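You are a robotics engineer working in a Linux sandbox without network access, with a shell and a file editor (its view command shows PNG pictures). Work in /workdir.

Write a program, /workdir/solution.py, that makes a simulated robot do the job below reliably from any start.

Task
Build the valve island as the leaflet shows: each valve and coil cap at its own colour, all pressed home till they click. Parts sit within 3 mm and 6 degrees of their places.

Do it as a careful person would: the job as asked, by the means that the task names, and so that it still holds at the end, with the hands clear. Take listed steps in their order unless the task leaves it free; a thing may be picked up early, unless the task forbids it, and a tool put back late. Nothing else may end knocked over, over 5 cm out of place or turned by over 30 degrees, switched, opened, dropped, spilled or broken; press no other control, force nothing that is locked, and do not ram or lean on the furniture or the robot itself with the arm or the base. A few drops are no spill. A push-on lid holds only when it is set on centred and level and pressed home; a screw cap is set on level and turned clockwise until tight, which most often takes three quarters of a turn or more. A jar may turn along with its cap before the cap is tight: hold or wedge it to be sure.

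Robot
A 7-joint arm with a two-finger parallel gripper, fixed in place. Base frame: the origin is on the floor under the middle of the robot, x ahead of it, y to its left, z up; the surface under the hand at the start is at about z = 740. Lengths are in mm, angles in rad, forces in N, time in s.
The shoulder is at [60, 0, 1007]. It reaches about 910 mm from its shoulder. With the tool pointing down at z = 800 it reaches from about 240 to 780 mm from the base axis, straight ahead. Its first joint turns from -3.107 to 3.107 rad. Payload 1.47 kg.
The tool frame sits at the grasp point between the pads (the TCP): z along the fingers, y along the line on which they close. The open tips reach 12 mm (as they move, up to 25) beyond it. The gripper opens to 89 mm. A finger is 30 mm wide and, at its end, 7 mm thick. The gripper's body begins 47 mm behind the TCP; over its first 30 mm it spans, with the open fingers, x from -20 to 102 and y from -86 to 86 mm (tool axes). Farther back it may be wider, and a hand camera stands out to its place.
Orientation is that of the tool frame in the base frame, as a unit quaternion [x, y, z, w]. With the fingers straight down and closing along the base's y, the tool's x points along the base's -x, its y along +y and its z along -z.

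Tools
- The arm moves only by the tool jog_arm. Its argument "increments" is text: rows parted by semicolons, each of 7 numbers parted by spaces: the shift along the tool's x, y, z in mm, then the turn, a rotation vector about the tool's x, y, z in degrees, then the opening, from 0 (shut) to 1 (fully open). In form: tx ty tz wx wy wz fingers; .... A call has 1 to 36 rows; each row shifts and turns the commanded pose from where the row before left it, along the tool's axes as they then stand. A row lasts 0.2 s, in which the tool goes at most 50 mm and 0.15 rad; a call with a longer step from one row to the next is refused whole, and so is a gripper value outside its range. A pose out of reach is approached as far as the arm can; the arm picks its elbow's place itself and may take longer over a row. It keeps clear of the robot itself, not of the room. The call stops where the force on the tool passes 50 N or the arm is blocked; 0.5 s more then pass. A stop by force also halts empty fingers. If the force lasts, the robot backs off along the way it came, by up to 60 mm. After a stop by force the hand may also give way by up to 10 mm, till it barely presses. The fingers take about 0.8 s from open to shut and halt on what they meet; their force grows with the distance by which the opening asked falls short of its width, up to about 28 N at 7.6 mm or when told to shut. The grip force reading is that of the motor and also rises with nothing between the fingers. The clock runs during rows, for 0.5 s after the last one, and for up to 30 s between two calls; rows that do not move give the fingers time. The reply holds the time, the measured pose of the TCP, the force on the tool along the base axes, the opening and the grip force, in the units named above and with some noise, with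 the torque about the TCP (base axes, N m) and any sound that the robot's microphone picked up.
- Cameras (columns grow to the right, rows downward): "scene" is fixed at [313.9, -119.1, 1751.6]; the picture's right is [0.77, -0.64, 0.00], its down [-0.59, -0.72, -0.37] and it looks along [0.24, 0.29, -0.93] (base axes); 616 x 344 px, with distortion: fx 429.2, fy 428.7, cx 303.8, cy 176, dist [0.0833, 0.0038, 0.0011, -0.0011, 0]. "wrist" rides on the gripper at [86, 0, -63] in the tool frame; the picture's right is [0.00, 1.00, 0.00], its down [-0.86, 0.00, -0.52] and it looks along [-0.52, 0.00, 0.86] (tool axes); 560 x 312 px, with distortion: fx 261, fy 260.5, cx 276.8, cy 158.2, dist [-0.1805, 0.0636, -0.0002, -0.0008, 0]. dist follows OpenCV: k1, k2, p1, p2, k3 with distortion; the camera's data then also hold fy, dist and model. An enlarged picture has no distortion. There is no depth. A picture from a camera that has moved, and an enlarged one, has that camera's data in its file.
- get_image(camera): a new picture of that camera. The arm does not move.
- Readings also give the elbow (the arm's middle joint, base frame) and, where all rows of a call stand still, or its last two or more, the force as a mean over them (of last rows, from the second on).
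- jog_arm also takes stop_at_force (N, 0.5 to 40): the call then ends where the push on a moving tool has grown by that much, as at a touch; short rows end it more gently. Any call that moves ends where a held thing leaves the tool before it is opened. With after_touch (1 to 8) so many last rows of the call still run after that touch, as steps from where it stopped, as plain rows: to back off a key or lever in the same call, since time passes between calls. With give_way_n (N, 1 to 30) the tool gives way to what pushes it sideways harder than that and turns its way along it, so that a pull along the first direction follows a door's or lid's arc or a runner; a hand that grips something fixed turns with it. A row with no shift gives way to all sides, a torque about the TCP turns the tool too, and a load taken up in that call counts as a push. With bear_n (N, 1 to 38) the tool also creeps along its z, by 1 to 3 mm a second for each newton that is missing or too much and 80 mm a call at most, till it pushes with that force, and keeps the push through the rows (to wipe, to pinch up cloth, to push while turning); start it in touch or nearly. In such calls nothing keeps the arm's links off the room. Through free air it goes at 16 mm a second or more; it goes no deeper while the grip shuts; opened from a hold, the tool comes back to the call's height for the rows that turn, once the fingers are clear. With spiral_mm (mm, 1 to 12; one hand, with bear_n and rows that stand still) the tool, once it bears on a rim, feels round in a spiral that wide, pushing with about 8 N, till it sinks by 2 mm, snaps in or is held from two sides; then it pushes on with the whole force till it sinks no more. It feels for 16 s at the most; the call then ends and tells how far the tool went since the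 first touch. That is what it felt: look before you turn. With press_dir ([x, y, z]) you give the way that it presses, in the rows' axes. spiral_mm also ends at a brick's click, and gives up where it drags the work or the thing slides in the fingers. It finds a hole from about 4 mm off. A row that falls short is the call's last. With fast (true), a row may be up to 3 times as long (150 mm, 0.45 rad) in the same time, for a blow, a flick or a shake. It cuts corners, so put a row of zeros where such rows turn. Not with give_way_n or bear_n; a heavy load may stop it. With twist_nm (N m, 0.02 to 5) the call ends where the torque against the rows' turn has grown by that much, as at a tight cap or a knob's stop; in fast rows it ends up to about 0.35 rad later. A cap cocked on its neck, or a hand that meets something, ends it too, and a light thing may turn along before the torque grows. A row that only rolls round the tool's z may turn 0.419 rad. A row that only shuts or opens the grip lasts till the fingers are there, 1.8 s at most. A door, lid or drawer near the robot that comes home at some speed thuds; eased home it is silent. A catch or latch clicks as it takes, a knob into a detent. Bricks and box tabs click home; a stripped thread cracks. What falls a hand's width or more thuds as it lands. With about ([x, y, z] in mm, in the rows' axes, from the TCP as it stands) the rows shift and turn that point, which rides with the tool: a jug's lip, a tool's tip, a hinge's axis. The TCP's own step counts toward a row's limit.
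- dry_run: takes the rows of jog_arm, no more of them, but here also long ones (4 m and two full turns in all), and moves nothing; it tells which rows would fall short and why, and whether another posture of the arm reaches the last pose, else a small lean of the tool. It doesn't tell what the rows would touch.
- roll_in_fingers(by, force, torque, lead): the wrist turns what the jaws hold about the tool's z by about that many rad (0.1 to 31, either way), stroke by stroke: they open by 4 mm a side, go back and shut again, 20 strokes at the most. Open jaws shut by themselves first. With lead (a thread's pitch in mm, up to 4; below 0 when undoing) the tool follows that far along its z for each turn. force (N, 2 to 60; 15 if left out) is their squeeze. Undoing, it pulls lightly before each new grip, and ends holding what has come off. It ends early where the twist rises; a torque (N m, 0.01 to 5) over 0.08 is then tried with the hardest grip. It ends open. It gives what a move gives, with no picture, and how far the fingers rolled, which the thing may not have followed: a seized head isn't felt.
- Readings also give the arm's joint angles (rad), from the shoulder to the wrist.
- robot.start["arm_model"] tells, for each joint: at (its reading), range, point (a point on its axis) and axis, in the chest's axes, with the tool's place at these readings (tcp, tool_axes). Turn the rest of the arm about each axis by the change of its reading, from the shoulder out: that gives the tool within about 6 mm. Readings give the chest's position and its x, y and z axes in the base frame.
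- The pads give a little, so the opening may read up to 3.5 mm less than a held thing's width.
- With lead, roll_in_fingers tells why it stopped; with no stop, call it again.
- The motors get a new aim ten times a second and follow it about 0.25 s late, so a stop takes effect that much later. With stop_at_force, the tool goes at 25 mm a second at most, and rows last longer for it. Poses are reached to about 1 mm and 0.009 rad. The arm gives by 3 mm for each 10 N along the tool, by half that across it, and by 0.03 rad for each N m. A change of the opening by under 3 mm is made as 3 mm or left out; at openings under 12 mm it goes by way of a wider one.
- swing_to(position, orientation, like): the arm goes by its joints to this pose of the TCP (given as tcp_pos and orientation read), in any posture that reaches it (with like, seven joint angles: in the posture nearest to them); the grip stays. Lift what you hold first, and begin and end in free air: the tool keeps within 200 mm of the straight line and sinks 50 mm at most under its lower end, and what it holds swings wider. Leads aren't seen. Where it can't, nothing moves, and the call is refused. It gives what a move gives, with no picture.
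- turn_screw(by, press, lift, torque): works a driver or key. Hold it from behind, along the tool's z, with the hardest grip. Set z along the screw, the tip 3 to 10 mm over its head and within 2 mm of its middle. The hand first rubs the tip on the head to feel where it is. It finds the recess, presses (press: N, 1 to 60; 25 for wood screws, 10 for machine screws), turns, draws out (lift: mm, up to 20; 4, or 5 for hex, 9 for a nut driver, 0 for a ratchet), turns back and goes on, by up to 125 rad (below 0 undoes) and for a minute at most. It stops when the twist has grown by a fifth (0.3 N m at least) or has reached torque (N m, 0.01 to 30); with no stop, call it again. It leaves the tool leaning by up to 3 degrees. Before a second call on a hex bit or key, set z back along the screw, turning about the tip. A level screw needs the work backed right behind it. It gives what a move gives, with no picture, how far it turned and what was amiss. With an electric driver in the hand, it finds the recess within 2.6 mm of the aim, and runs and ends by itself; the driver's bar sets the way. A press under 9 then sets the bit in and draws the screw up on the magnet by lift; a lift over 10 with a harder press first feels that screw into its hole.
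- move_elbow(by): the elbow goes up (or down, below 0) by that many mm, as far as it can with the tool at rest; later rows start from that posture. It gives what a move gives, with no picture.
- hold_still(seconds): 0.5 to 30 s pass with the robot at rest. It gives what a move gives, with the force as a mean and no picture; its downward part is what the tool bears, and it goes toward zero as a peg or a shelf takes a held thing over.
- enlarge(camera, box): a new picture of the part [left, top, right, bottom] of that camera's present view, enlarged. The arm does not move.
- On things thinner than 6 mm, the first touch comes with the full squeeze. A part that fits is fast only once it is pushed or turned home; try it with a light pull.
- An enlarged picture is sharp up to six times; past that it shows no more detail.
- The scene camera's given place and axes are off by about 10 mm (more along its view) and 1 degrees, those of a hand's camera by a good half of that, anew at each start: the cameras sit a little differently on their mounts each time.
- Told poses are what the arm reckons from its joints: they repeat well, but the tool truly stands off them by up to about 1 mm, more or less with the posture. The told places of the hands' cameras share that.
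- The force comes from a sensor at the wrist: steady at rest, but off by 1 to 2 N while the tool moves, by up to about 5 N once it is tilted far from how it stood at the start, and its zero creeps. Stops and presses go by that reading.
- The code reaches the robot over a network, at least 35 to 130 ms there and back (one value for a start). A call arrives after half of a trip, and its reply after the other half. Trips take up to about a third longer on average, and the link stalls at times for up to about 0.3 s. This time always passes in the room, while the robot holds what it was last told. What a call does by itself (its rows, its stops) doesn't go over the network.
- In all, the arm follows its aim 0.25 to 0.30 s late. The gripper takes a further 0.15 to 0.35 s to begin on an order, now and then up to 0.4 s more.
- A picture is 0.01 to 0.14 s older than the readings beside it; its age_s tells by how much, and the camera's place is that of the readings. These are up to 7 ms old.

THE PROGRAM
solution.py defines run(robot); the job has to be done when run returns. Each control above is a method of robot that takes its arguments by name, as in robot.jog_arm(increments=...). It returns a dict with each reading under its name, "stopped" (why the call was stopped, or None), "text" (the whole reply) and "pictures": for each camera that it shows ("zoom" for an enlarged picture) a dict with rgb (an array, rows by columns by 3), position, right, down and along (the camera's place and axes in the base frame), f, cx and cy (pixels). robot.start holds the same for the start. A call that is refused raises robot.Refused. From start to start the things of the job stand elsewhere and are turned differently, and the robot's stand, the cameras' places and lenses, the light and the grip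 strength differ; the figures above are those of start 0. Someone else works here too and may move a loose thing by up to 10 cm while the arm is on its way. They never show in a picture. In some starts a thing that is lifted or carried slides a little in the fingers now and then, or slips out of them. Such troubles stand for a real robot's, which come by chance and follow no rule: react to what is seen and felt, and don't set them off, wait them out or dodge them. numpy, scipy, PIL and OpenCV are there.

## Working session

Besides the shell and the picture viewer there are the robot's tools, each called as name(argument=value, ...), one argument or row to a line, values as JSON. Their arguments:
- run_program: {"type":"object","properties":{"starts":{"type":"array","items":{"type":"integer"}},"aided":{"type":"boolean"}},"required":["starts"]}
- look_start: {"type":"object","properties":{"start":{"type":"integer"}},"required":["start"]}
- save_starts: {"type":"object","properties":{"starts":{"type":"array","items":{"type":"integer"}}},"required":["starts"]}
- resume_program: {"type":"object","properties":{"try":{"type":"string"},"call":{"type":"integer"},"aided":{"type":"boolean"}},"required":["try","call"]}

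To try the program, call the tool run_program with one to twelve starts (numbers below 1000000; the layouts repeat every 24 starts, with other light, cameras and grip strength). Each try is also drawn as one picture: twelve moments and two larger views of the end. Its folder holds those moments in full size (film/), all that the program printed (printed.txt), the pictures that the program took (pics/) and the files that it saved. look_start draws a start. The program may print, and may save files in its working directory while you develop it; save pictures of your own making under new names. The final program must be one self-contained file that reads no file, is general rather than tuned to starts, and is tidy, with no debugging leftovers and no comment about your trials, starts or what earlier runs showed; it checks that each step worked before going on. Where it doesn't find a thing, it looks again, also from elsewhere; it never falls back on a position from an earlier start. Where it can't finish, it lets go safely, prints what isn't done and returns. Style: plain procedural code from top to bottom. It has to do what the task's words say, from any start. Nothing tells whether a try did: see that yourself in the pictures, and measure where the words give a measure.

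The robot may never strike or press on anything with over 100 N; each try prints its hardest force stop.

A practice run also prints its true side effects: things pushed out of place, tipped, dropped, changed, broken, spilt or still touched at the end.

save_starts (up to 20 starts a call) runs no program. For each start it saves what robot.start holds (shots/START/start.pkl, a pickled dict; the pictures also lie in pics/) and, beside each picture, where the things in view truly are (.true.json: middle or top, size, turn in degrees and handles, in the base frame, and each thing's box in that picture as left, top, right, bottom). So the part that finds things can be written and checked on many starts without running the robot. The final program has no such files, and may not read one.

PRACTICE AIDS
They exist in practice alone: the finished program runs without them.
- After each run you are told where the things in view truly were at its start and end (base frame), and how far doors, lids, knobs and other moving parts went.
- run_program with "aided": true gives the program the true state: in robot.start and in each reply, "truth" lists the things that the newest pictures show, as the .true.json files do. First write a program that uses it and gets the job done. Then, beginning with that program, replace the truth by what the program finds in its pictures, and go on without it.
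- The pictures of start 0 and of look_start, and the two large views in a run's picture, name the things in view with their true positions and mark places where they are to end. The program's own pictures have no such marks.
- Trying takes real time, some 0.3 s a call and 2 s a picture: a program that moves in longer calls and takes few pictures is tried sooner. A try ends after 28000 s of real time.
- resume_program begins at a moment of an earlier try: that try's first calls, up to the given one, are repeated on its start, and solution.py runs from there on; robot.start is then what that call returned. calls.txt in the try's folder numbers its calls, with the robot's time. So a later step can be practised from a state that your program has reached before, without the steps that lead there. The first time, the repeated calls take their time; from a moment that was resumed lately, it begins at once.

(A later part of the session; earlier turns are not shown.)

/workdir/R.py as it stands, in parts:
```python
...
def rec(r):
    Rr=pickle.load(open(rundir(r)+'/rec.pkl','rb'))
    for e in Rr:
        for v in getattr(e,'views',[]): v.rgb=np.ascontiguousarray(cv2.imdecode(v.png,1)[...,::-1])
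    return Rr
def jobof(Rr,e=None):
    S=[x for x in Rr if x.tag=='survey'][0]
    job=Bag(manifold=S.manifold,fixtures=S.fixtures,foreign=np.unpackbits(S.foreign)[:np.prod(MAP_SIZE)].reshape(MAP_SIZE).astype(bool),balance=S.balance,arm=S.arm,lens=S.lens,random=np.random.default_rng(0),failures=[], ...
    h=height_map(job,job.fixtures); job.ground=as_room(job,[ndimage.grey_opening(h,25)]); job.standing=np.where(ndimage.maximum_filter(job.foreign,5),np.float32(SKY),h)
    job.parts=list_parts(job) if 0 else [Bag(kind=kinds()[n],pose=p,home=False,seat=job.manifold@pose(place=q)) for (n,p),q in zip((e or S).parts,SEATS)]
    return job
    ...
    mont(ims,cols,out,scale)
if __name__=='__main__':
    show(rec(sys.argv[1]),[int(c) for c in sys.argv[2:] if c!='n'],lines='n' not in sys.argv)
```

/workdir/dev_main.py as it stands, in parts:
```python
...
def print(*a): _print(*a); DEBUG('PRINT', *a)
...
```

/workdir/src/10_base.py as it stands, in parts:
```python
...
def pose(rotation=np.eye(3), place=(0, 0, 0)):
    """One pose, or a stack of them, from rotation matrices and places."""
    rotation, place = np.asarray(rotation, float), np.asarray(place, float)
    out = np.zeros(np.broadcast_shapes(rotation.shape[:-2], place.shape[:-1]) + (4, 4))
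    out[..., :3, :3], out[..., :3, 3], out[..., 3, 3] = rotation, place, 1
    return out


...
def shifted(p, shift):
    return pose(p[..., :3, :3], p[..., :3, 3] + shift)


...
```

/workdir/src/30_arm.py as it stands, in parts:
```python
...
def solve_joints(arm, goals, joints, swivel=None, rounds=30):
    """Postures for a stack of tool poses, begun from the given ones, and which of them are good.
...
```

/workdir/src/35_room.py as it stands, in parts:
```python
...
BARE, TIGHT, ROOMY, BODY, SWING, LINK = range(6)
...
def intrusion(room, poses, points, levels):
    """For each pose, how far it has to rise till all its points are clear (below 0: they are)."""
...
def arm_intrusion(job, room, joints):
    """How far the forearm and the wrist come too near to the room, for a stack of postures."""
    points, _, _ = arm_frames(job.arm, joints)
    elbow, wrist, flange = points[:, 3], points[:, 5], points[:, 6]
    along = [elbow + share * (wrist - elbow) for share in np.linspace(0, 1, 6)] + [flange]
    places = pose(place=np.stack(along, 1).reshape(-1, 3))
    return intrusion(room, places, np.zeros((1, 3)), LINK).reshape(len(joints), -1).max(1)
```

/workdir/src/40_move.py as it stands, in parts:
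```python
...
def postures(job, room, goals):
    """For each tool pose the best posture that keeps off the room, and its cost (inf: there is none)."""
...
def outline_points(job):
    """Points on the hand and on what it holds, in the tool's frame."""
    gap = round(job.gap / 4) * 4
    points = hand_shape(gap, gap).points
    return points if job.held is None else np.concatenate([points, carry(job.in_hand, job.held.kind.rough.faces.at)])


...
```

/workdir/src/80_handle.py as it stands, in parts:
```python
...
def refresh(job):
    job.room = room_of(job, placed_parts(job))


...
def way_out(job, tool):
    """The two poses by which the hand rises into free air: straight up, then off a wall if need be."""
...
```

run_program(
  starts=[0,1,7],
  aided=true,
)

```text
start 0: the program ran to its end; ended at 1396 s after 817 calls; force stops 0; side effects: none; picture: runs/025_start0/film.png
truly, at the start (base frame, mm): solenoid coil middle [674.0, -2.0, 753.0], turned 163.0 degrees; solenoid coil middle [574.0, -181.0, 762.0], turned 101.0 degrees; solenoid coil middle [707.0, 57.0, 753.0], turned 10.0 degrees; solenoid coil middle [760.0, -143.0, 753.0], turned 95.0 degrees; green valve middle [432.0, 437.0, 752.0], turned -67.0 degrees; green coil cap middle [525.0, -98.0, 756.0], turned -82.0 degrees; blue valve middle [410.0, 277.0, 752.0], turned 23.0 degrees; blue coil cap middle [532.0, -148.0, 756.0], turned -82.0 degrees; red valve middle [599.0, 409.0, 787.0], turned -90.0 degrees; red coil cap middle [539.0, -197.0, 756.0], turned -82.0 degrees; yellow valve middle [599.0, 337.0, 787.0], turned -90.0 degrees; yellow coil cap middle [664.0, 91.0, 747.0], turned 32.0 degrees; bronze silencer middle [504.0, 47.0, 747.0], turned 136.0 degrees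; bronze silencer middle [533.0, 118.0, 751.0], turned 1.0 degrees; inlet elbow middle [604.0, 281.0, 749.0], turned -46.0 degrees; clear barrel middle [512.0, -393.0, 784.0], turned -90.0 degrees
truly, at the end (base frame, mm): solenoid coil middle [588.0, 153.0, 813.0], turned -90.0 degrees; solenoid coil middle [588.0, 109.0, 813.0], turned -90.0 degrees; solenoid coil middle [588.0, 66.0, 813.0], turned -90.0 degrees; solenoid coil middle [588.0, 198.0, 813.0], turned -90.0 degrees; green valve middle [578.0, 197.0, 800.0], turned -90.0 degrees; green coil cap middle [588.0, 198.0, 834.0], turned 21.0 degrees; blue valve middle [577.0, 153.0, 799.0], turned -90.0 degrees; blue coil cap middle [588.0, 153.0, 834.0], turned -6.0 degrees; red valve middle [578.0, 109.0, 799.0], turned -90.0 degrees; red coil cap middle [588.0, 109.0, 834.0], turned -55.0 degrees; yellow valve middle [577.0, 65.0, 799.0], turned -90.0 degrees; yellow coil cap middle [587.0, 65.0, 834.0], turned 20.0 degrees; bronze silencer middle [594.0, 23.0, 780.0], turned -151.0 degrees; bronze silencer middle [560.0, 23.0, 780.0], turned 144.0 degrees; inlet elbow middle [604.0, 281.0, 749.0], turned -46.0 degrees; valve board middle [587.0, 373.0, 750.0], turned -90.0 degrees
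red valve: the part has shifted in the fingers
coil: the pose is out of reach
coil: the pose is out of reach
silencer: the hand met something on its way
elbow: no grip leads to the seat
not done: ['green valve', 'elbow']

start 1: the program ran to its end; ended at 1334 s after 751 calls; force stops 0; side effects: none; picture: runs/025_start1/film.png
truly, at the start (base frame, mm): solenoid coil middle [577.0, -407.0, 762.0], turned 4.0 degrees; solenoid coil middle [505.0, -441.0, 762.0], turned -12.0 degrees; solenoid coil middle [582.0, -508.0, 752.0], turned 114.0 degrees; solenoid coil middle [511.0, -524.0, 762.0], turned -123.0 degrees; green valve middle [827.0, 58.0, 763.0], turned 42.0 degrees; green coil cap middle [463.0, -343.0, 756.0], turned -140.0 degrees; blue valve middle [699.0, -81.0, 752.0], turned -94.0 degrees; blue coil cap middle [465.0, -396.0, 756.0], turned -96.0 degrees; red valve middle [884.0, -41.0, 787.0], turned -127.0 degrees; red coil cap middle [428.0, -429.0, 756.0], turned 156.0 degrees; yellow valve middle [828.0, -137.0, 762.0], turned -127.0 degrees; yellow coil cap middle [474.0, -268.0, 749.0], turned -31.0 degrees; bronze silencer middle [502.0, -229.0, 747.0], turned -120.0 degrees; bronze silencer middle [331.0, -402.0, 747.0], turned -125.0 degrees; inlet elbow middle [531.0, -144.0, 749.0], turned 141.0 degrees; coil board middle [482.0, -403.0, 750.0], turned -137.0 degrees
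truly, at the end (base frame, mm): solenoid coil middle [534.0, 26.0, 754.0], turned 11.0 degrees; solenoid coil middle [602.0, -299.0, 813.0], turned -135.0 degrees; solenoid coil middle [698.0, -206.0, 814.0], turned -135.0 degrees; solenoid coil middle [666.0, -235.0, 813.0], turned -148.0 degrees; green valve middle [690.0, -199.0, 800.0], turned -135.0 degrees; green coil cap middle [697.0, -206.0, 835.0], turned -155.0 degrees; blue valve middle [659.0, -228.0, 799.0], turned -135.0 degrees; blue coil cap middle [667.0, -234.0, 834.0], turned 16.0 degrees; red valve middle [527.0, 10.0, 753.0], turned -102.0 degrees; red coil cap middle [530.0, 46.0, 755.0], turned -128.0 degrees; yellow valve middle [595.0, -292.0, 799.0], turned -135.0 degrees; yellow coil cap middle [474.0, -268.0, 749.0], turned -31.0 degrees; bronze silencer middle [502.0, -229.0, 747.0], turned -120.0 degrees; bronze silencer middle [331.0, -402.0, 747.0], turned -125.0 degrees; inlet elbow middle [531.0, -144.0, 749.0], turned 141.0 degrees; valve board middle [852.0, -62.0, 750.0], turned -127.0 degrees
coil: no free way leads there
coil: no free way leads there
coil: the part has shifted in the fingers
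red cap: the hand met something on its way
Traceback (most recent call last):
  File "solution.py", line 1583, in assemble
    advance(job, part)
    ~~~~~~~^^^^^^^^^^^
  File "solution.py", line 1576, in advance
    transfer(job, part, move)
    ~~~~~~~~^^^^^^^^^^^^^^^^^
  File "solution.py", line 1539, in transfer
    take(job, part, move)
    ~~~~^^^^^^^^^^^^^^^^^
  File "solution.py", line 1410, in take
    rise(job)
    ~~~~^^^^^
  File "solution.py", line 1375, in rise
    move_gently(job, goal, guard=15)
    ~~~~~~~~~~~^^^^^^^^^^^^^^^^^^^^^
  File "solution.py", line 1359, in move_gently
    raise Stuck("the hand met something on its way")
<run_path>.Stuck: the hand met something on its way

During handling of the above exception, another exception occurred:

Traceback (most recent call last):
  File "solution.py", line 1669, in run
    job = set_up(robot); assemble(job)
                         ~~~~~~~~^^^^^
  File "solution.py", line 1586, in assemble
    recover(job)
    ~~~~~~~^^^^^
  File "solution.py", line 1555, in recover
    set_aside(job)
    ~~~~~~~~~^^^^^
  File "solution.py", line 1459, in set_aside
    come_over(job, goals[postures(job, job.room, goals)[1].argmin()], 70)
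    ~~~~~~~~~^^^^^^^^^^^^^^^^^^^^^^^^^^^^^^^^^^^^^^^^^^^^^^^^^^^^^^^^^^^^
  File "solution.py", line 1370, in come_over
    move_gently(job, shifted(tool, height * Z))
    ~~~~~~~~~~~^^^^^^^^^^^^^^^^^^^^^^^^^^^^^^^^
  File "solution.py", line 1359, in move_gently
    raise Stuck("the hand met something on its way")
<run_path>.Stuck: the hand met something on its way

start 7: the program ran to its end; ended at 2024 s after 1178 calls; force stops 0; side effects: none; picture: runs/025_start7/film.png
truly, at the start (base frame, mm): solenoid coil middle [716.0, 126.0, 753.0], turned 64.0 degrees; solenoid coil middle [619.0, -68.0, 762.0], turned 10.0 degrees; solenoid coil middle [699.0, 24.0, 757.0], turned -106.0 degrees; solenoid coil middle [771.0, -135.0, 753.0], turned 111.0 degrees; green valve middle [418.0, 442.0, 752.0], turned 170.0 degrees; green coil cap middle [550.0, -41.0, 756.0], turned -80.0 degrees; blue valve middle [450.0, 343.0, 753.0], turned -118.0 degrees; blue coil cap middle [576.0, -90.0, 756.0], turned -124.0 degrees; red valve middle [593.0, 518.0, 756.0], turned 90.0 degrees; red coil cap middle [567.0, -139.0, 756.0], turned -80.0 degrees; yellow valve middle [637.0, 359.0, 761.0], turned -109.0 degrees; yellow coil cap middle [522.0, 207.0, 749.0], turned -59.0 degrees; bronze silencer middle [418.0, 264.0, 747.0], turned -7.0 degrees; bronze silencer middle [406.0, 130.0, 747.0], turned -174.0 degrees; inlet elbow middle [659.0, 518.0, 758.0], turned -175.0 degrees; valve board middle [587.0, 423.0, 750.0], turned -90.0 degrees
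truly, at the end (base frame, mm): solenoid coil middle [588.0, 159.0, 814.0], turned -106.0 degrees; solenoid coil middle [587.0, 115.0, 813.0], turned -90.0 degrees; solenoid coil middle [370.0, 393.0, 752.0], turned 55.0 degrees; solenoid coil middle [587.0, 247.0, 813.0], turned -90.0 degrees; green valve middle [577.0, 247.0, 799.0], turned -90.0 degrees; green coil cap middle [587.0, 247.0, 834.0], turned 20.0 degrees; blue valve middle [370.0, 411.0, 752.0], turned 44.0 degrees; blue coil cap middle [357.0, 377.0, 752.0], turned 144.0 degrees; red valve middle [578.0, 160.0, 800.0], turned -90.0 degrees; red coil cap middle [589.0, 160.0, 834.0], turned -66.0 degrees; yellow valve middle [577.0, 115.0, 799.0], turned -90.0 degrees; yellow coil cap middle [587.0, 115.0, 834.0], turned -59.0 degrees; bronze silencer middle [594.0, 73.0, 780.0], turned -149.0 degrees; bronze silencer middle [560.0, 73.0, 780.0], turned -150.0 degrees; inlet elbow middle [659.0, 518.0, 758.0], turned -175.0 degrees; valve board middle [587.0, 423.0, 750.0], turned -90.0 degrees
green valve: the hand met something on its way
coil: no free way leads there
coil: the fingers did not close on the part as they should
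blue cap: the hand met something on its way
blue cap: the part has shifted in the fingers
blue cap: the fingers met something
blue cap: the fingers met something
blue cap: the fingers met something
red cap: the pose is out of reach
red cap: the pose is out of reach
red cap: the pose is out of reach
red cap: the pose is out of reach
silencer: the hand met something on its way
elbow: no grip leads to the seat
not done: ['blue valve', 'red valve', 'coil', 'blue cap', 'elbow']
```

```bash
cd /workdir; cat > lg.sh <<'E'
#!/bin/bash
# lg.sh run [pattern] : compact log
sed -e 's/stopped in row \([0-9]*\): the force on the tool changed by as much as was asked.*/TOUCH\1/; s/; the commanded pose.*//; s/the tool went since the first touch: /went/; s/stopped in row [0-9]*: it sank and bears again, or is held from two sides/SANK/; s/ [0-9]*s\]/]/; s/  reply: jog_arm//; s/  */ /g' runs/$1/log.txt | grep -v "^\[[0-9]*\] \[.*TOUCH[0-9]*$" | cut -c1-200
E
chmod +x lg.sh; ./lg.sh 025_start0 | grep -v "grip:\|misfit.*False\|^\[[0-9]*\] \[" | sed 's/ near [0-9.]* far [0-9.]*//; s/ gap [0-9.]*//' | cut -c1-150 | head -150
```

```text
[63] touch: True 772.0 771.2 [0.0, -0.1, 0.4]
[64] survey: missing []
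[71] inspect: green valve n3 c0.96 e0.51 err[ 0.6 0.2 -0.3] tilt 89/90 yaw 149/-67
[71] move: green valve cost 4.6 axis [ 0. -1. -0.] lean 59/30 w53.7 open 62.0 seat True at [-331. -156. -21.]
[78] glance: green valve n1 c0.98 e0.57 err[ 0.7 -0.2 -0.1] tilt 89/90 yaw 142/-67 moved [ 0.1 -0.1 -0.4 -0.1 -0.2 0.1]
[88] glance: green valve n1 c0.91 e0.64 err[-0.1 0. -0.1] tilt 0/0 yaw -90/-90 moved [0. 0.2 0.4 0. 0.2 0. ]
[90] lowered: [-0.3 0.3 8.4] F[-1.2, 0.7, 0.3] TOUCH5
[91] pressed: [3.8 0.1 0.9] F[-2.2, 1.8, 1.1] went[-0.5, -3.8, -7.2] ; SANK
[92] pressed: [4.2 0.1 0.1] F[-12.0, -1.6, 23.2] 
[93] pressed: [ 3.8 0.5 -3.5] F[-15.4, -2.5, 31.8] 
[101] inspect: green valve n3 c0.92 e0.57 err[ 1. 0.4 -0.4] tilt 5/5 yaw -90/-90
[105] top press: [-2.8 5.4 1.6] F[-1.6, 0.6, 24.3] 
[114] inspect: green valve n3 c0.86 e0.42 err[ 0.2 -0.8 -0.6] tilt 3/5 yaw -91/-90
[120] top press: [-4.2 2. 1.1] F[-8.1, 0.6, 25.9] 
[127] inspect: green valve n3 c0.85 e0.49 err[ 0.9 -0.1 -1. ] tilt 5/5 yaw -90/-90
[131] top press: [-3.2 1.6 1.1] F[-9.8, -0.7, 27.2] 
[139] inspect: green valve n3 c0.86 e0.52 err[ 0.9 -0.1 0.2] tilt 5/5 yaw -90/-90
[145] top press: [-2.5 1.3 1.1] F[-11.8, -1.9, 27.7] 
[152] inspect: green valve n3 c0.88 e0.53 err[0.4 0.4 0.2] tilt 5/5 yaw -90/-90
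[156] top press: [-1.3 0.7 1.4] F[-13.8, -3.0, 28.5] 
[164] inspect: green valve n3 c0.86 e0.53 err[ 0.3 -0.1 -0.1] tilt 5/5 yaw -90/-90
[170] top press: [-0. 0.5 1.2] F[-14.4, -4.9, 29.1] 
[178] inspect: blue valve n3 c0.96 e0.55 err[ 0.8 0.5 -0.3] tilt 90/90 yaw -113/23
[178] move: blue valve cost 2.9 axis [0. 1. 0.] lean 30/60 w53.7 open 62.0 seat True at [-136. -192. -20.]
[182] glance: blue valve n1 c0.96 e0.62 err[ 0.8 0.2 -0.5] tilt 90/90 yaw -156/23 moved [-0. 0.1 0.2 -0.1 0.1 0.1]
[191] glance: blue valve n1 c0.85 e0.55 err[ 0.8 -0.2 -2.4] tilt 1/0 yaw -90/-90 moved [-2.2 0.1 0.5 0.1 -1.2 0.2] FAR
[193] lowered: [ 0.4 -0.1 6.4] F[-2.3, 1.2, -0.7] TOUCH5
[194] pressed: [1.9 0.1 0.5] F[-2.4, 2.0, 0.6] went[-0.3, -1.6, -5.4] ; SANK
[195] pressed: [2.4 0.2 0. ] F[-11.5, -0.7, 23.2] 
[196] pressed: [ 1.1 0. -5.2] F[-13.9, 0.0, 30.0] heard: snap
[205] inspect: blue valve n3 c0.88 e0.49 err[ 0.7 1. -1.5] tilt 3/3 yaw -90/-90
[205] misfit: 0.3 -0.5 3.2 True
[211] inspect: red valve n3 c0.97 e0.59 err[ 1. 0. -0.2] tilt 0/0 yaw -90/-90
[211] move: red valve cost 0.6 axis [0. 1. 0.] lean 0/0 w53.7 open 62.0 seat True at [-278. 22. -12.]
[215] glance: red valve n1 c0.98 e0.62 err[ 0.3 -0.5 -0.8] tilt 1/0 yaw -90/-90 moved [-1. -0.8 0.6 -0.1 0.9 -0.3] FAR
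[224] glance: red valve n1 c0.59 e0.20 err[-0. -1.3 13.6] tilt 0/1 yaw -90/-90 moved [ 0.1 0.1 0. -0. -0. 0. ]
[224] PRINT: red valve: the part has shifted in the fingers
[238] inspect: red valve n3 c0.96 e0.56 err[ 0.4 -0.3 -0.4] tilt 0/0 yaw -180/-180
[238] move: red valve cost 0.7 axis [ 0. -1. -0.] lean 0/0 w53.7 open 62.0 seat True at [ 0. -170. -23.]
[243] glance: red valve n1 c0.91 e0.56 err[ 0.4 0.1 -0.5] tilt 0/0 yaw -180/-180 moved [ 0. 0.3 0.2 -0. -0.1 0. ]
[252] glance: red valve n1 c0.93 e0.59 err[ 0.6 1.9 -0.5] tilt 1/0 yaw -90/-90 moved [-2.1 0.3 1.4 0.3 0.9 0. ] FAR
[254] lowered: [ 0.2 -0.1 8.3] F[-0.3, -0.2, 0.3] TOUCH5
[255] pressed: [-1.1 1. 2.5] F[0.6, -0.1, -0.5] went[0.6, 1.4, -5.6] ; SANK
[256] pressed: [-1.5 0.6 -0.6] F[-13.5, -2.7, 22.7] heard: snap
[264] inspect: red valve n3 c0.90 e0.50 err[ 0.1 -0.6 -0.7] tilt 4/2 yaw -89/-90
[264] misfit: 0.4 0.3 3.9 True
[270] inspect: yellow valve n3 c0.96 e0.61 err[ 0.4 0.3 -0.7] tilt 1/0 yaw -90/-90
[270] move: yellow valve cost 0.6 axis [0. 1. 0.] lean 1/0 w53.7 open 62.0 seat True at [-206. 22. -13.]
[274] glance: yellow valve n1 c0.95 e0.62 err[ 0.6 -0.5 -0.8] tilt 2/0 yaw -90/-90 moved [-1.7 0.7 0.2 1.1 2. 0.5] FAR
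[283] glance: yellow valve n1 c0.96 e0.54 err[ 0.6 -2.6 -1.1] tilt 1/1 yaw -90/-90 moved [-1.7 0.3 0.1 0.4 1.2 -0.1] FAR
[285] lowered: [-0.1 0.1 8. ] F[-0.3, -0.6, 0.1] TOUCH5
[286] pressed: [ 2. -1. 2.7] F[0.1, -0.3, 0.2] went[-1.6, -2.2, -5.2] ; SANK
[287] pressed: [ 2. 0.2 -1.1] F[-11.1, -2.0, 22.2] heard: snap
[295] inspect: yellow valve n3 c0.86 e0.55 err[ 0.9 -0.2 -0.6] tilt 0/0 yaw -90/-90
[295] misfit: 0.3 -0.6 0.4 True
[304] inspect: coil n3 c0.84 e0.65 err[ 0.9 -0.6 -0.2] tilt 0/0 yaw 95/95
[304] move: coil cost 0.6 axis [1. 0. 0.] lean 0/0 w24.0 open 32.0 seat True at [275. 183. -32.]
[305] PRINT: coil: the pose is out of reach
[311] inspect: coil n3 c0.82 e0.68 err[ 0.5 -0.9 0.1] tilt 1/0 yaw 95/95
[311] move: coil cost 0.8 axis [-1. -0. 0.] lean 15/15 w24.0 open 32.0 seat True at [275. 183. -32.]
[316] glance: coil n1 c0.95 e0.64 err[ 0.7 -0.6 -0.1] tilt 0/0 yaw 95/95 moved [ 0.3 -0.4 0.2 -0.2 -0.1 -0. ]
[325] glance: coil n1 c0.88 e0.54 err[-0.2 -0.1 1.1] tilt 2/3 yaw -90/-90 moved [ 0.1 0. 2.8 0. -2.1 0. ] FAR
[327] lowered: [ 0.2 1.2 36.8] F[-0.4, -0.5, -0.5] TOUCH4
[328] pressed: [-0.2 2. 1.3] F[-0.3, -0.5, 0.3] went[1.0, 0.5, -35.6] ; SANK
[329] lowered: [0.1 1.7 1.3] F[-1.1, -0.6, -0.4] TOUCH2
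[330] pressed: [-0.4 2. 1.1] F[-8.8, -3.3, 12.3] 
[338] inspect: coil n3 c0.89 e0.71 err[ 0.8 0.1 -0.6] tilt 3/2 yaw -90/-90
[338] move: coil cost 0.4 axis [1. 0. 0.] lean 3/0 w24.0 open 32.0 seat True at [-66. 11. 28.]
[342] glance: coil n1 c0.92 e0.65 err[ 0.7 0.1 -0.7] tilt 2/2 yaw -90/-90 moved [-0.1 0. 0.1 0. 0.1 -0. ]
[350] glance: coil n1 c0.87 e0.56 err[ 1. -0.3 -0.2] tilt 0/1 yaw -90/-90 moved [-0.1 -0. 0.1 -0. 0.1 0. ]
[352] lowered: [-0.3 0.8 20.7] F[0.6, -0.6, -0.7] TOUCH12
[353] pressed: [-0.4 1.4 0.2] F[-0.5, -0.9, 0.6] went[0.7, 0.7, -12.1] ; heard: snap ; SANK
[354] lowered: [-0.2 1. 0.4] F[-0.5, -0.8, 0.7] TOUCH2
[362] inspect: coil n3 c0.90 e0.68 err[1. 0.1 0.2] tilt 2/1 yaw -90/-90
[362] misfit: 1.2 0.2 2.3 True
[369] inspect: coil n3 c0.89 e0.68 err[ 1. -0.5 -0.2] tilt 0/0 yaw 163/163
[369] move: coil cost 0.8 axis [1. 0. 0.] lean 0/0 w24.0 open 32.0 seat True at [134. 97. -32.]
[376] glance: coil n1 c0.91 e0.70 err[ 0.5 -0.3 -0.2] tilt 0/0 yaw 163/163 moved [-0.1 0.8 0. 0.3 0. 0.1]
[385] glance: coil n1 c0.93 e0.61 err[ 0.7 -0.1 -0.1] tilt 0/1 yaw -90/-90 moved [-0.2 0. 0.1 0. 0.1 0. ]
[387] lowered: [-0. -0.1 35.4] F[0.0, -0.3, 0.3] TOUCH4
[388] pressed: [ 2.6 0.1 -0.1] F[-1.3, 0.4, 0.9] went[0.1, -2.6, -35.3] ; SANK
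[389] lowered: [ 1.2 0.9 -0. ] F[-0.7, 0.8, 0.4] TOUCH2
[390] pressed: [ 1.1 1. -0.1] F[-5.9, -0.4, 11.4] 
[398] inspect: coil n3 c0.86 e0.65 err[0.4 0.2 0.4] tilt 1/1 yaw -90/-90
[407] inspect: coil n3 c0.84 e0.62 err[ 0.1 -0.8 -0.5] tilt 1/0 yaw 101/101
[407] move: coil cost 1.6 axis [1. 0. 0.] lean 1/0 w24.0 open 32.0 seat True at [313. -4. -24.]
[413] glance: coil n1 c0.78 e0.67 err[ 0.2 -0.4 -0.4] tilt 1/0 yaw 101/101 moved [-0.4 0.5 -0.1 0.1 0.1 0.1]
[422] glance: coil n1 c0.95 e0.63 err[ 0.9 -0.6 -0.3] tilt 0/0 yaw -90/-90 moved [ 0. 0.5 0.1 0.1 -0. 0.1]
[424] lowered: [-0.1 -0.2 26.9] F[-0.3, -0.2, 0.0] TOUCH8
[425] pressed: [1.7 0.6 0.1] F[-0.7, 0.0, 0.5] went[0.5, -1.9, -26.9] ; SANK
[426] lowered: [0.5 0.8 0.4] F[-0.1, -0.4, -0.1] TOUCH2
[427] pressed: [0.7 0.9 0.3] F[-5.9, -1.6, 10.9] 
[436] inspect: coil n3 c0.87 e0.62 err[ 0.9 -0.2 0.4] tilt 0/1 yaw -90/-90
[443] inspect: coil n3 c0.87 e0.70 err[ 1.1 -0.5 -0.6] tilt 0/0 yaw 10/10
[443] move: coil cost 1.6 axis [0. 1. 0.] lean 0/0 w28.0 open 36.0 seat True at [ 75. 130. -33.]
[444] PRINT: coil: the pose is out of reach
[451] inspect: coil n3 c0.89 e0.63 err[ 1.2 -1. -0.4] tilt 1/0 yaw 10/10
[451] move: coil cost 3.0 axis [ 0. -1. -0.] lean 29/30 w28.1 open 36.0 seat True at [ 75. 130. -32.]
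[457] glance: coil n1 c0.88 e0.58 err[ 1.1 -0.9 -0.4] tilt 1/0 yaw 10/10 moved [-0.1 -0.2 -0. -0.1 0. 0. ]
[467] glance: coil n1 c0.75 e0.65 err[ 1. 0.3 -0.5] tilt 0/1 yaw -90/-90 moved [ 0.1 0.2 0. 0. -0. 0.1]
[469] lowered: [-0.1 -0.4 -0.2] F[0.6, -0.4, 0.9] 
[470] pressed: [-0.5 0. -0.4] F[-2.0, -1.6, 11.4] 
[478] inspect: coil n3 c0.87 e0.71 err[ 1. -0.1 -0.4] tilt 0/0 yaw -90/-90
[485] inspect: green cap n3 c1.00 e0.59 err[ 0.8 -0.5 -0.3] tilt 2/0 yaw 46/-82
[485] move: green cap cost 1.5 axis [1. 0. 0.] lean 2/0 w19.0 open 26.0 seat True at [230. -52. -23.]
[490] glance: green cap n1 c1.00 e0.53 err[ 0.8 -0.3 -0.1] tilt 2/0 yaw 169/-82 moved [-0.2 0. -0.1 0. 0.1 -0. ]
[498] glance: green cap n1 c0.92 e0.60 err[0.5 0.3 0.1] tilt 0/2 yaw -90/19 moved [-0.2 0.1 -0.2 0. 0. -0. ]
[500] lowered: [-0.1 0.6 2.1] F[0.9, -0.1, 0.7] TOUCH8
[501] pressed: [-0.5 2.3 -2.3] F[-6.7, -3.4, 22.0] heard: snap
[510] inspect: green cap n3 c1.00 e0.60 err[ 0.9 -0.4 0.4] tilt 3/1 yaw 104/21
[510] misfit: 1.3 1.4 3.0 True
[519] inspect: blue cap n3 c0.98 e0.59 err[0.9 0.1 0.4] tilt 1/0 yaw -163/-82
[519] move: blue cap cost 1.4 axis [1. 0. 0.] lean 1/0 w19.0 open 28.0 seat True at [279. -45. -23.]
[523] glance: blue cap n1 c0.98 e0.54 err[0.9 0.1 0.4] tilt 1/0 yaw -107/-82 moved [ 0. 0. 0. 0. 0. -0.]
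[532] glance: blue cap n1 c0.91 e0.56 err[ 0.5 -0.2 0.6] tilt 0/1 yaw -30/-5 moved [-0. 0.1 0. 0. 0. -0. ]
[534] lowered: [0.3 0.3 2.8] F[-0.2, -0.2, 0.3] TOUCH8
[535] pressed: [-1.1 1. -1. ] F[-10.0, -2.1, 22.4] heard: snap
[543] inspect: blue cap n3 c0.99 e0.63 err[0.8 0. 0.5] tilt 2/0 yaw 10/-6
[543] misfit: 1.0 1.5 1.6 True
[549] inspect: red cap n3 c0.99 e0.63 err[ 1.5 -0. 1.1] tilt 1/0 yaw 155/-82
[549] move: red cap cost 1.8 axis [1. 0. 0.] lean 14/15 w19.0 open 28.0 seat True at [328. -38. -22.]
[554] glance: red cap n1 c0.97 e0.58 err[1.5 0.1 1. ] tilt 1/0 yaw -30/-82 moved [ 0.2 -0.1 0.1 -0. -0.1 0. ]
[563] glance: red cap n1 c0.97 e0.60 err[1.1 0.9 0.3] tilt 0/2 yaw 0/-52 moved [ 0. 0.2 0.1 0. 0. -0. ]
[565] lowered: [-0.6 0.3 2.9] F[0.2, -0.2, 0.2] TOUCH8
[566] pressed: [-1.2 0.8 -0.5] F[-9.7, -2.5, 23.2] heard: snap
[574] inspect: red cap n3 c1.00 e0.67 err[0.8 0.2 0.4] tilt 1/1 yaw -3/-55
[574] misfit: 1.0 1.4 1.2 True
[582] inspect: yellow cap n3 c1.00 e0.70 err[ 0.6 -1. 0.2] tilt 1/0 yaw -28/32
[582] move: yellow cap cost 1.4 axis [1. 0. 0.] lean 1/0 w19.0 open 26.0 seat True at [ 41. 87. -32.]
[588] glance: yellow cap n1 c1.00 e0.60 err[ 0.5 -1. 0.3] tilt 1/0 yaw -75/32 moved [-0.1 -0.1 -0. -0. 0. -0. ]
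[598] glance: yellow cap n1 c0.96 e0.61 err[1.2 0.3 0.4] tilt 0/1 yaw -90/17 moved [ 0.2 0.2 0.2 0. -0. 0. ]
[600] lowered: [-0.2 0.2 2.4] F[-0.4, -0.2, 0.0] TOUCH7
[601] pressed: [ 0. 2.4 -3.3] F[-8.6, -2.0, 21.8] heard: snap
[610] inspect: yellow cap n3 c0.99 e0.64 err[1.3 0. 0. ] tilt 2/0 yaw -102/20
[610] misfit: 0.5 1.0 1.8 True
[616] inspect: silencer n3 c0.97 e0.53 err[ 0.9 -0.2 -0.3] tilt 94/94 yaw 140/136
[616] move: silencer cost 9.0 axis [0.9 0.5 0. ] lean 12/11 w14.1 open 22.0 seat False at [ 91. -79. -25.]
[621] glance: silencer n1 c0.96 e0.52 err[ 1. -0.2 -0.2] tilt 94/94 yaw 140/136 moved [ 0. -0.1 -0. 0. -0. 0.1]
[630] glance: silencer n1 c0.95 e0.50 err[ 0.5 -1.1 -0.5] tilt 94/94 yaw 2/-1 moved [ 0. 0.1 -0. -0. -0. -0. ]
[632] set down at: -0.5
[640] inspect: silencer n3 c0.96 e0.53 err[ 1.4 -1. 0.5] tilt 94/94 yaw -1/-1
[640] move: silencer cost 4.0 axis [1. 0. 0.] lean 64/30 w13.5 open 22.0 seat True at [ -16. -169. -24.]
[644] glance: silencer n1 c0.97 e0.50 err[ 1.3 -1. 0.5] tilt 94/94 yaw -1/-1 moved [-0.1 -0.1 -0. -0. 0. 0. ]
[654] glance: silencer n1 c0.93 e0.58 err[ 0.5 -0.4 0.1] tilt 0/1 yaw -150/-151 moved [ 0.1 0. 0.1 0. -0. 0. ]
[656] lowered: [-0. -0.3 0.4] F[-1.3, 0.7, 0.2] TOUCH7
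[657] pressed: [ 1.6 0.7 -6.5] F[-11.1, -2.1, 22.2] heard: snap
[665] inspect: silencer n3 c0.95 e0.57 err[0.5 0.3 0.6] tilt 2/0 yaw -149/-151
[665] misfit: 0.6 -0.5 2.4 True
[671] inspect: silencer n3 c0.96 e0.54 err[ 1.2 -0.2 0.5] tilt 95/94 yaw 173/1
[671] move: silencer cost 9.5 axis [ 0. -0. -1.] lean 5/30 w36.0 open 44.0 seat False at [ 4. -44. -20.]
```

```bash
cd /workdir && ./lg.sh 025_start0 | awk -F'[][]' '$2>=671' | sed 's/ near [0-9.]* far [0-9.]*//' | grep -v "misfit.*False" | cut -c1-135 | head -42; echo; ./lg.sh 025_start1 | grep -B3 "PRINT\|heard: [^s]\|left the tool" | sed 's/ near [0-9.]* far [0-9.]*//' | grep -v "misfit.*False\|^--\|^ \|^$" | cut -c1-135 | head -50
```

```text
[671] inspect: silencer n3 c0.96 e0.54 err[ 1.2 -0.2 0.5] tilt 95/94 yaw 173/1
[671] move: silencer cost 9.5 axis [ 0. -0. -1.] lean 5/30 w36.0 open 44.0 seat False at [ 4. -44. -20.]
[677] glance: silencer n1 c0.97 e0.58 err[ 0.9 -0.2 0.2] tilt 95/94 yaw 9/1 moved [ 0.3 0. 0.3 -0. -0. -0. ]
[681] grip: gap 36.1 for 36.0 slack [-0.5 0. -0.3 -0. 0.1 0. ] F[-0.4, -0.1, 0.0]
[687] glance: silencer n1 c0.96 e0.60 err[-0.1 0. -0.9] tilt 94/94 yaw -66/-177 moved [-0.9 0. 1.1 -0. 1.5 -0. ] FAR
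[689] set down at: 0.3
[697] inspect: silencer n3 c0.95 e0.49 err[0.8 0.8 0. ] tilt 94/94 yaw -25/-176
[697] move: silencer cost 4.5 axis [0.8 0.6 0. ] lean 49/45 w13.3 open 22.0 seat True at [ 16. -173. -24.]
[702] glance: silencer n1 c0.95 e0.51 err[0.6 0.9 0. ] tilt 94/94 yaw -179/-176 moved [-0.1 0.1 -0.1 0. 0. -0. ]
[706] grip: gap 12.4 for 13.3 slack [-0.1 0. -0.3 -0. 0.1 -0. ] F[1.7, 0.0, -0.9]
[712] glance: silencer n1 c0.93 e0.51 err[ 0.4 -0.1 0.5] tilt 0/2 yaw 90/70 moved [ 0.1 0. 0.1 -0. 0. 0. ]
[714] lowered: [-0.7 -0.5 8.1] F[-1.3, 1.2, 1.2] gap 12.4 TOUCH5
[715] pressed: [ 2.4 -0.7 -1.5] F[-6.9, 11.9, 10.2] gap 12.4 went[-0.5, -2.9, -1.6]
[716] pressed: [ 2.7 -0.2 -2. ] F[-11.4, 13.0, 23.3] gap 12.4 
[717] pressed: [ 2.8 0.1 -3.5] F[-15.4, 13.3, 32.2] gap 12.4 
[725] inspect: silencer n3 c0.97 e0.63 err[ 0.9 -0.2 0.4] tilt 1/0 yaw -121/120
[725] move: silencer cost 1.7 axis [1. 0.2 0. ] lean 1/0 w14.1 open 22.0 seat True at [108. -17. 0.]
[730] glance: silencer n1 c0.97 e0.65 err[ 0.9 -0.1 0.3] tilt 1/0 yaw -61/120 moved [ 0.1 -0.1 0.1 0. -0.1 -0. ]
[734] grip: gap 13.1 for 14.1 slack [ 0.3 0. 0.3 0. -0.1 0. ] F[-0.6, 1.1, 0.5]
[735] [0.0, 0.3, -0.4] stopped in row 2: the held thing left the tool
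[735] PRINT: silencer: the hand met something on its way
[777] survey: missing []
[783] inspect: silencer n3 c0.96 e0.66 err[ 0.8 -0.2 1. ] tilt 0/0 yaw 68/129
[783] move: silencer cost 1.9 axis [1. 0.2 0. ] lean 0/0 w14.1 open 22.0 seat True at [108. -17. 1.]
[788] glance: silencer n1 c0.99 e0.52 err[ 0.6 -0.2 0.9] tilt 0/0 yaw 128/129 moved [ 0.2 0.2 0.1 0.1 -0.1 -0. ]
[792] grip: gap 13.1 for 14.1 slack [ 0. 0. 0.4 0. 0.3 -0. ] F[0.1, 0.0, 0.0]
[796] glance: silencer n1 c0.98 e0.49 err[0.2 0.1 1.2] tilt 3/0 yaw 150/151 moved [ 1.7 0.2 1.2 0.2 -3.2 0. ] FAR
[798] lowered: [-0.4 0.2 8.7] F[0.2, 0.1, -0.2] gap 13.1 TOUCH4
[799] pressed: [-0.9 -2.3 0.3] F[4.3, -2.9, 6.1] gap 12.9 went[-2.6, 0.6, -0.7]
[800] [-2.7, -3.8, 22.4] heard: snap
[800] pressed: [-0.5 -1.3 -3.4] F[-2.7, -3.8, 22.4] gap 13.1 heard: snap
[808] inspect: silencer n3 c0.96 e0.61 err[ 0.6 -0.3 0.2] tilt 1/0 yaw -95/144
[808] misfit: 0.3 -0.8 5.4 True
[817] inspect: elbow n3 c0.96 e0.51 err[ 0.2 0.4 -0.1] tilt 96/94 yaw -12/-46
[817] PRINT: elbow: no grip leads to the seat
[817] PRINT: not done: ['green valve', 'elbow']

[335] inspect: coil n3 c0.89 e0.66 err[-0.1 -0.3 -0.5] tilt 90/90 yaw -177/114
[335] move: coil cost 8.7 axis [ 0. 0. -1.] lean 15/15 w26.2 open 34.0 seat False at [224. 131. -20.]
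[336] PRINT: coil: no free way leads there
[343] inspect: coil n3 c0.85 e0.67 err[-0.2 -0.4 -0.6] tilt 90/90 yaw -136/114
[343] move: coil cost 10.0 axis [ 0. 0. -1.] lean 30/30 w26.2 open 34.0 seat False at [224. 131. -20.]
[344] PRINT: coil: no free way leads there
[499] glance: coil n1 c0.98 e0.69 err[-0.4 -0.5 -0.8] tilt 2/0 yaw 4/4 moved [-0.1 -0.4 -0.1 -0.2 0. 0. ]
[503] grip: gap 28.1 for 28.0 slack [-0.3 0. 0.6 -0. 0. 0. ] F[-0.6, 0.0, 0.0]
[508] glance: coil n1 c0.49 e0.70 err[ 0.6 -0. -0.4] tilt 0/1 yaw -135/-135 moved [-0.1 0. -0.1 -0. 0. 0. ]
[508] PRINT: coil: the part has shifted in the fingers
[737] move: red cap cost 1.5 axis [1. 0. 0.] lean 14/0 w19.0 open 26.0 seat True at [21. 12. 56.]
[743] glance: red cap n1 c0.97 e0.52 err[-0.8 -0.4 -0.1] tilt 14/1 yaw -117/-138 moved [ 0. 0.1 0. 0. 0. -0. ]
[747] grip: gap 18.8 for 19.0 slack [ 0.6 0. -0.6 -0. 0.1 0. ] F[-1.4, -0.4, 0.3]
[748] PRINT: red cap: the hand met something on its way
[751] [-0.4, 0.4, 0.4] stopped in row 2: the held thing left the tool
[751] PRINT: Traceback (most recent call last):
```

```bash
cd /workdir && for s in 1 7; do ./lg.sh 025_start$s | grep "move:\|pressed\|top press\|misfit.*True\|PRINT\|left the\|lowered" | sed 's/axis \[[^]]*\] //; s/ w[0-9.]* open [0-9.]*//; s/ at \[.*//; s/ gap [0-9.]*//; s/; SANK//; s/heard: //' | awk -F'[][]' -v s=$s '(s==1 && ($2<335||$2>600)) || (s==7 && $2<470)' | cut -c1-100 | awk '{ if ($2=="move:") printf "\n%s", $0; else {$1=""; printf " |%s", $0} }' | sed 's/pressed: //g; s/lowered: /L/g; s/TOUCH[0-9]*//g'; echo; done; cp runs/025_start0/film.png v/a.png
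```

```text
[75] move: green valve cost 2.4 lean 36/30 seat True | L[-0.7 0.6 7.7] F[-0.1, 0.2, 0.2]  | [ 3.1 -0.2 3.6] F[0.9, 0.6, -0.8] went[-2.7, -2.0, -4.2] | [2.9 0.4 2.7] F[-12.1, 5.0, 22.7] | [ 1.2 0.5 -6.8] F[-13.5, 6.5, 31.2] | top press: [-1.5 5.4 2. ] F[0.5, -1.4, 20.9] | top press: [-4.2 1.8 1.2] F[-3.1, 4.0, 21.1] | top press: [-3.6 1. 1.6] F[-6.9, 5.1, 22.5] | top press: [-2.6 0.5 1.6] F[-10.4, 5.0, 23.3] | top press: [-1.9 0.2 1.5] F[-10.1, 4.6, 22.4] | top press: [-1.3 0.3 1.5] F[-12.0, 4.4, 23.7]
[182] move: blue valve cost 5.5 lean 1/0 seat False
[205] move: blue valve cost 3.0 lean 30/60 seat True | L[-0.6 0.4 6.8] F[-0.1, -0.4, -0.7]  | [ 1. -0.1 2.8] F[-0.2, -0.5, 0.2] went[-1.1, -0.5, -3.2] | [1.4 0.5 2. ] F[-11.8, 3.1, 22.7] | [ 0.7 0.5 -3. ] F[-14.0, 4.7, 31.6] snap | misfit: 1.0 -0.5 2.6 True
[242] move: red valve cost 4.6 lean 45/45 seat True | L[1.4 0.9 9.7] F[-1.4, -2.4, 0.1]  | [ 2.3 -0.1 4.5] F[-0.9, -0.2, 0.3] went[-2.7, -2.3, -5.2] | [ 1.9 0.5 -0. ] F[-10.5, 5.8, 23.0] snap | misfit: 0.8 0.5 1.2 True
[277] move: yellow valve cost 6.4 lean 28/15 seat False
[299] move: yellow valve cost 2.9 lean 44/45 seat True | L[-0. -0.3 7.5] F[-0.1, -0.9, -1.4]  | [-2.9 -1.1 1.5] F[-0.2, -1.3, -0.1] went[1.2, 2.8, -5.1] | [-2.2 -0.1 -2.8] F[-10.1, 3.8, 23.3] snap | misfit: 0.2 0.2 0.9 True | misfit: 1.7 2.2 0.8 True | top press: [-1.2 0.5 2.2] F[-11.5, 4.0, 24.9] | top press: [-0.9 1.1 2.3] F[-11.2, 3.8, 25.0] | top press: [-1.2 0.1 2.1] F[-11.9, 4.2, 24.8] | top press: [-1.2 0.8 2.2] F[-11.7, 4.2, 24.7] | top press: [-0.9 0.5 2.1] F[-12.1, 4.3, 26.0] | top press: [-1.7 0.7 2.3] F[-11.6, 4.0, 24.8]
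[678] move: blue cap cost 1.5 lean 1/0 seat True | L[-0.2 0.5 2.2] F[-0.5, -0.2, 1.0]  | [-1.2 1. -0.8] F[-10.6, 4.5, 22.8] snap | misfit: 1.4 0.6 4.3 True
[713] move: red cap cost 1.4 lean 2/0 seat True | L[-0.1 0.7 3. ] F[-0.9, -0.3, 0.9]  | [-1.1 2.1 -2.3] F[-8.6, 3.7, 22.0] snap | misfit: 0.8 1.3 14.5 True
[737] move: red cap cost 1.5 lean 14/0 seat True | PRINT: red cap: the hand met something on its way | [-0.4, 0.4, 0.4] stopped in row 2: the held thing left the tool | PRINT: Traceback (most recent call last):

[70] move: green valve cost 3.0 lean 30/60 seat True | [0.6, -0.3, -0.9] stopped in row 3: the held thing left the tool | PRINT: green valve: the hand met something on its way
[140] move: green valve cost 2.9 lean 30/60 seat True | L[0.3 0.6 8. ] F[-0.5, -0.6, -0.8]  | [ 3.3 -0.5 2.6] F[-0.8, -0.1, 1.1] went[-1.2, -3.2, -5.2] | [ 3.6 -0.2 2. ] F[-10.2, -6.3, 24.4] | [ 1.4 0.1 -6.4] F[-11.5, -5.4, 31.4] snap | misfit: 0.3 0.8 7.2 True
[173] move: blue valve cost 2.7 lean 27/60 seat True | L[-0.6 0.6 7.1] F[-0.3, -0.1, -0.5]  | [ 2.6 -0. 2.4] F[0.3, -0.3, -0.6] went[-0.2, -2.9, -4.6] | [3. 0.3 1.8] F[-9.6, -4.4, 22.8] | [ 1.4 0.4 -7.1] F[-11.9, -3.4, 31.2] | top press: [-1.6 6.3 1.8] F[-0.7, -0.1, 23.6] | top press: [-3.7 1.8 1.2] F[-9.8, -0.3, 25.8] | top press: [-3. 0.9 1.4] F[-12.4, -1.2, 27.5] | top press: [-3.2 0.4 1.4] F[-14.2, -1.5, 28.2] | top press: [-3.1 0.4 1.3] F[-14.0, -2.0, 28.5] | top press: [-1.8 0.3 1.3] F[-15.8, -3.6, 29.3]
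[274] move: red valve cost 6.6 lean 23/30 seat False
[300] move: red valve cost 2.9 lean 45/45 seat True | L[-0.8 0.5 8. ] F[0.2, -0.1, -0.4]  | [ 2.1 -0.6 3. ] F[0.2, 0.8, -0.1] went[-0.9, -2.8, -4.7] | [2.4 0.1 2.3] F[-10.4, -2.4, 23.4] | [ 1.6 0.1 -5.3] F[-12.6, -2.5, 31.5] | top press: [-1.2 6.3 1.7] F[-1.7, -0.4, 24.0] | top press: [-4. 1.8 1.3] F[-9.3, -0.2, 26.9] | top press: [-3.1 1.2 1.1] F[-11.7, -0.3, 27.6] | top press: [-2.3 0.4 1.4] F[-13.7, -1.7, 29.1] | top press: [-2.8 -0.1 1.2] F[-15.8, -1.6, 29.7]
[396] move: yellow valve cost 5.6 lean 0/0 seat False
[419] move: yellow valve cost 2.8 lean 45/45 seat True | L[-0.6 0.5 7.7] F[0.2, -0.1, -1.5]  | [0.2 0.3 2.7] F[3.5, 2.1, 4.0] went[0.0, -0.6, -4.7] | [ 0.6 0.2 -2.3] F[-5.2, 0.8, 22.3] snap | misfit: 0.7 0.4 1.0 True
[454] move: coil cost 2.2 lean 15/15 seat True | PRINT: coil: no free way leads there
```

```bash
cd /workdir && cat >> R.py <<'E'
def state(Rr,call):
    st=[e for e in Rr if e.tag=='state' and e.call<=call][-1]
    job=jobof(Rr); vars(job).update(st.job)
    for p,q in zip(job.parts,st.parts): vars(p).update(q)
    refresh(job); return job
E
python3 - <<'E'
s=open('R.py').read(); i=s.index("if __name__"); j=s.index("def state"); open('R.py','w').write(s[:i]+s[j:]+s[i:j])
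E
cat > t5.py <<'E'
from R import *
np.set_printoptions(suppress=True,precision=2,linewidth=200)
for r,calls in (('025_start0',(304,443)),('025_start1',(335,343)),('025_start7',(454,))):
  Rr=rec(r)
  for e in Rr:
    if e.tag=='move' and e.call in calls:
        m=e.move; job=state(Rr,e.call); job.gap=m.opening; T=m.start@m.grip
        j,c=postures(job,job.room,T[None]); above,entry=way_out(job,shifted(T,22*Z))
        j2,g=solve_joints(job.arm,entry[None],j[0])
        print(r,e.call,j[0],c,entry[:3,3]-T[:3,3],j2[0],g,arm_intrusion(job,job.room,np.r_[j,j2]),intrusion(job.room,entry[None],outline_points(job),SWING))
print(job.arm.limits.T)
E
python3 t5.py;  ./lg.sh 025_start7 | grep -B2 "out of reach" | grep move | cut -c1-150
```

```text
025_start0 304 [-0.2   1.18 -0.    0.76  0.    1.2   2.85] [0.16] [ 0.  0. 92.] [-0.2   1.15  0.    0.56  0.    1.43  2.85] [False] [ -85.74 -177.74] [-6.81]
025_start0 443 [ 0.56  0.94 -0.7   1.37  0.65  1.06  2.71] [inf] [-14.61   3.4   72.  ] [ 0.62  0.8  -0.77  1.41  0.58  1.16  2.74] [ True] [1905.05 -170.61] [-2.73]
025_start1 335 [-0.85  1.14  0.    0.85  0.28  1.1   1.74] [0.06] [-2.8  14.74 82.  ] [-0.84  0.96 -0.01  0.93  0.27  1.19  1.77] [ True] [ -80.53 1834.54] [-2.93]
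025_start1 343 [-0.91  1.07  0.    1.02  0.61  1.01  1.49] [0.05] [-2.79 14.74 82.  ] [-0.9   0.89 -0.02  1.11  0.59  1.08  1.55] [ True] [ -66.88 -148.81] [-3.]
025_start7 454 [-0.11  0.99 -0.    1.12 -0.29  0.92  1.26] [0.03] [ 0.  0. 77.] [-0.11  0.89  0.01  1.07 -0.27  1.07  1.22] [ True] [ -93.16 -170.16] [-2.15]
[[-3.05 -2.02 -3.05 -0.05 -3.05 -1.66 -3.05]
 [ 3.05  2.06  3.05  3.16  3.05  3.11  3.05]]
[961] move: red cap cost 1.6 axis [1. 0. 0.] lean 3/0 w19.0 open 26.0 seat True at [320. -10. -22.]
[969] move: red cap cost 1.6 axis [1. 0. 0.] lean 2/0 w19.0 open 26.0 seat True at [320. -10. -22.]
[976] move: red cap cost 1.9 axis [1. 0. 0.] lean 2/0 w19.0 open 26.0 seat True at [320. -10. -23.]
[985] move: red cap cost 1.7 axis [1. 0. 0.] lean 1/0 w19.0 open 28.0 seat True at [320. -10. -23.]
```

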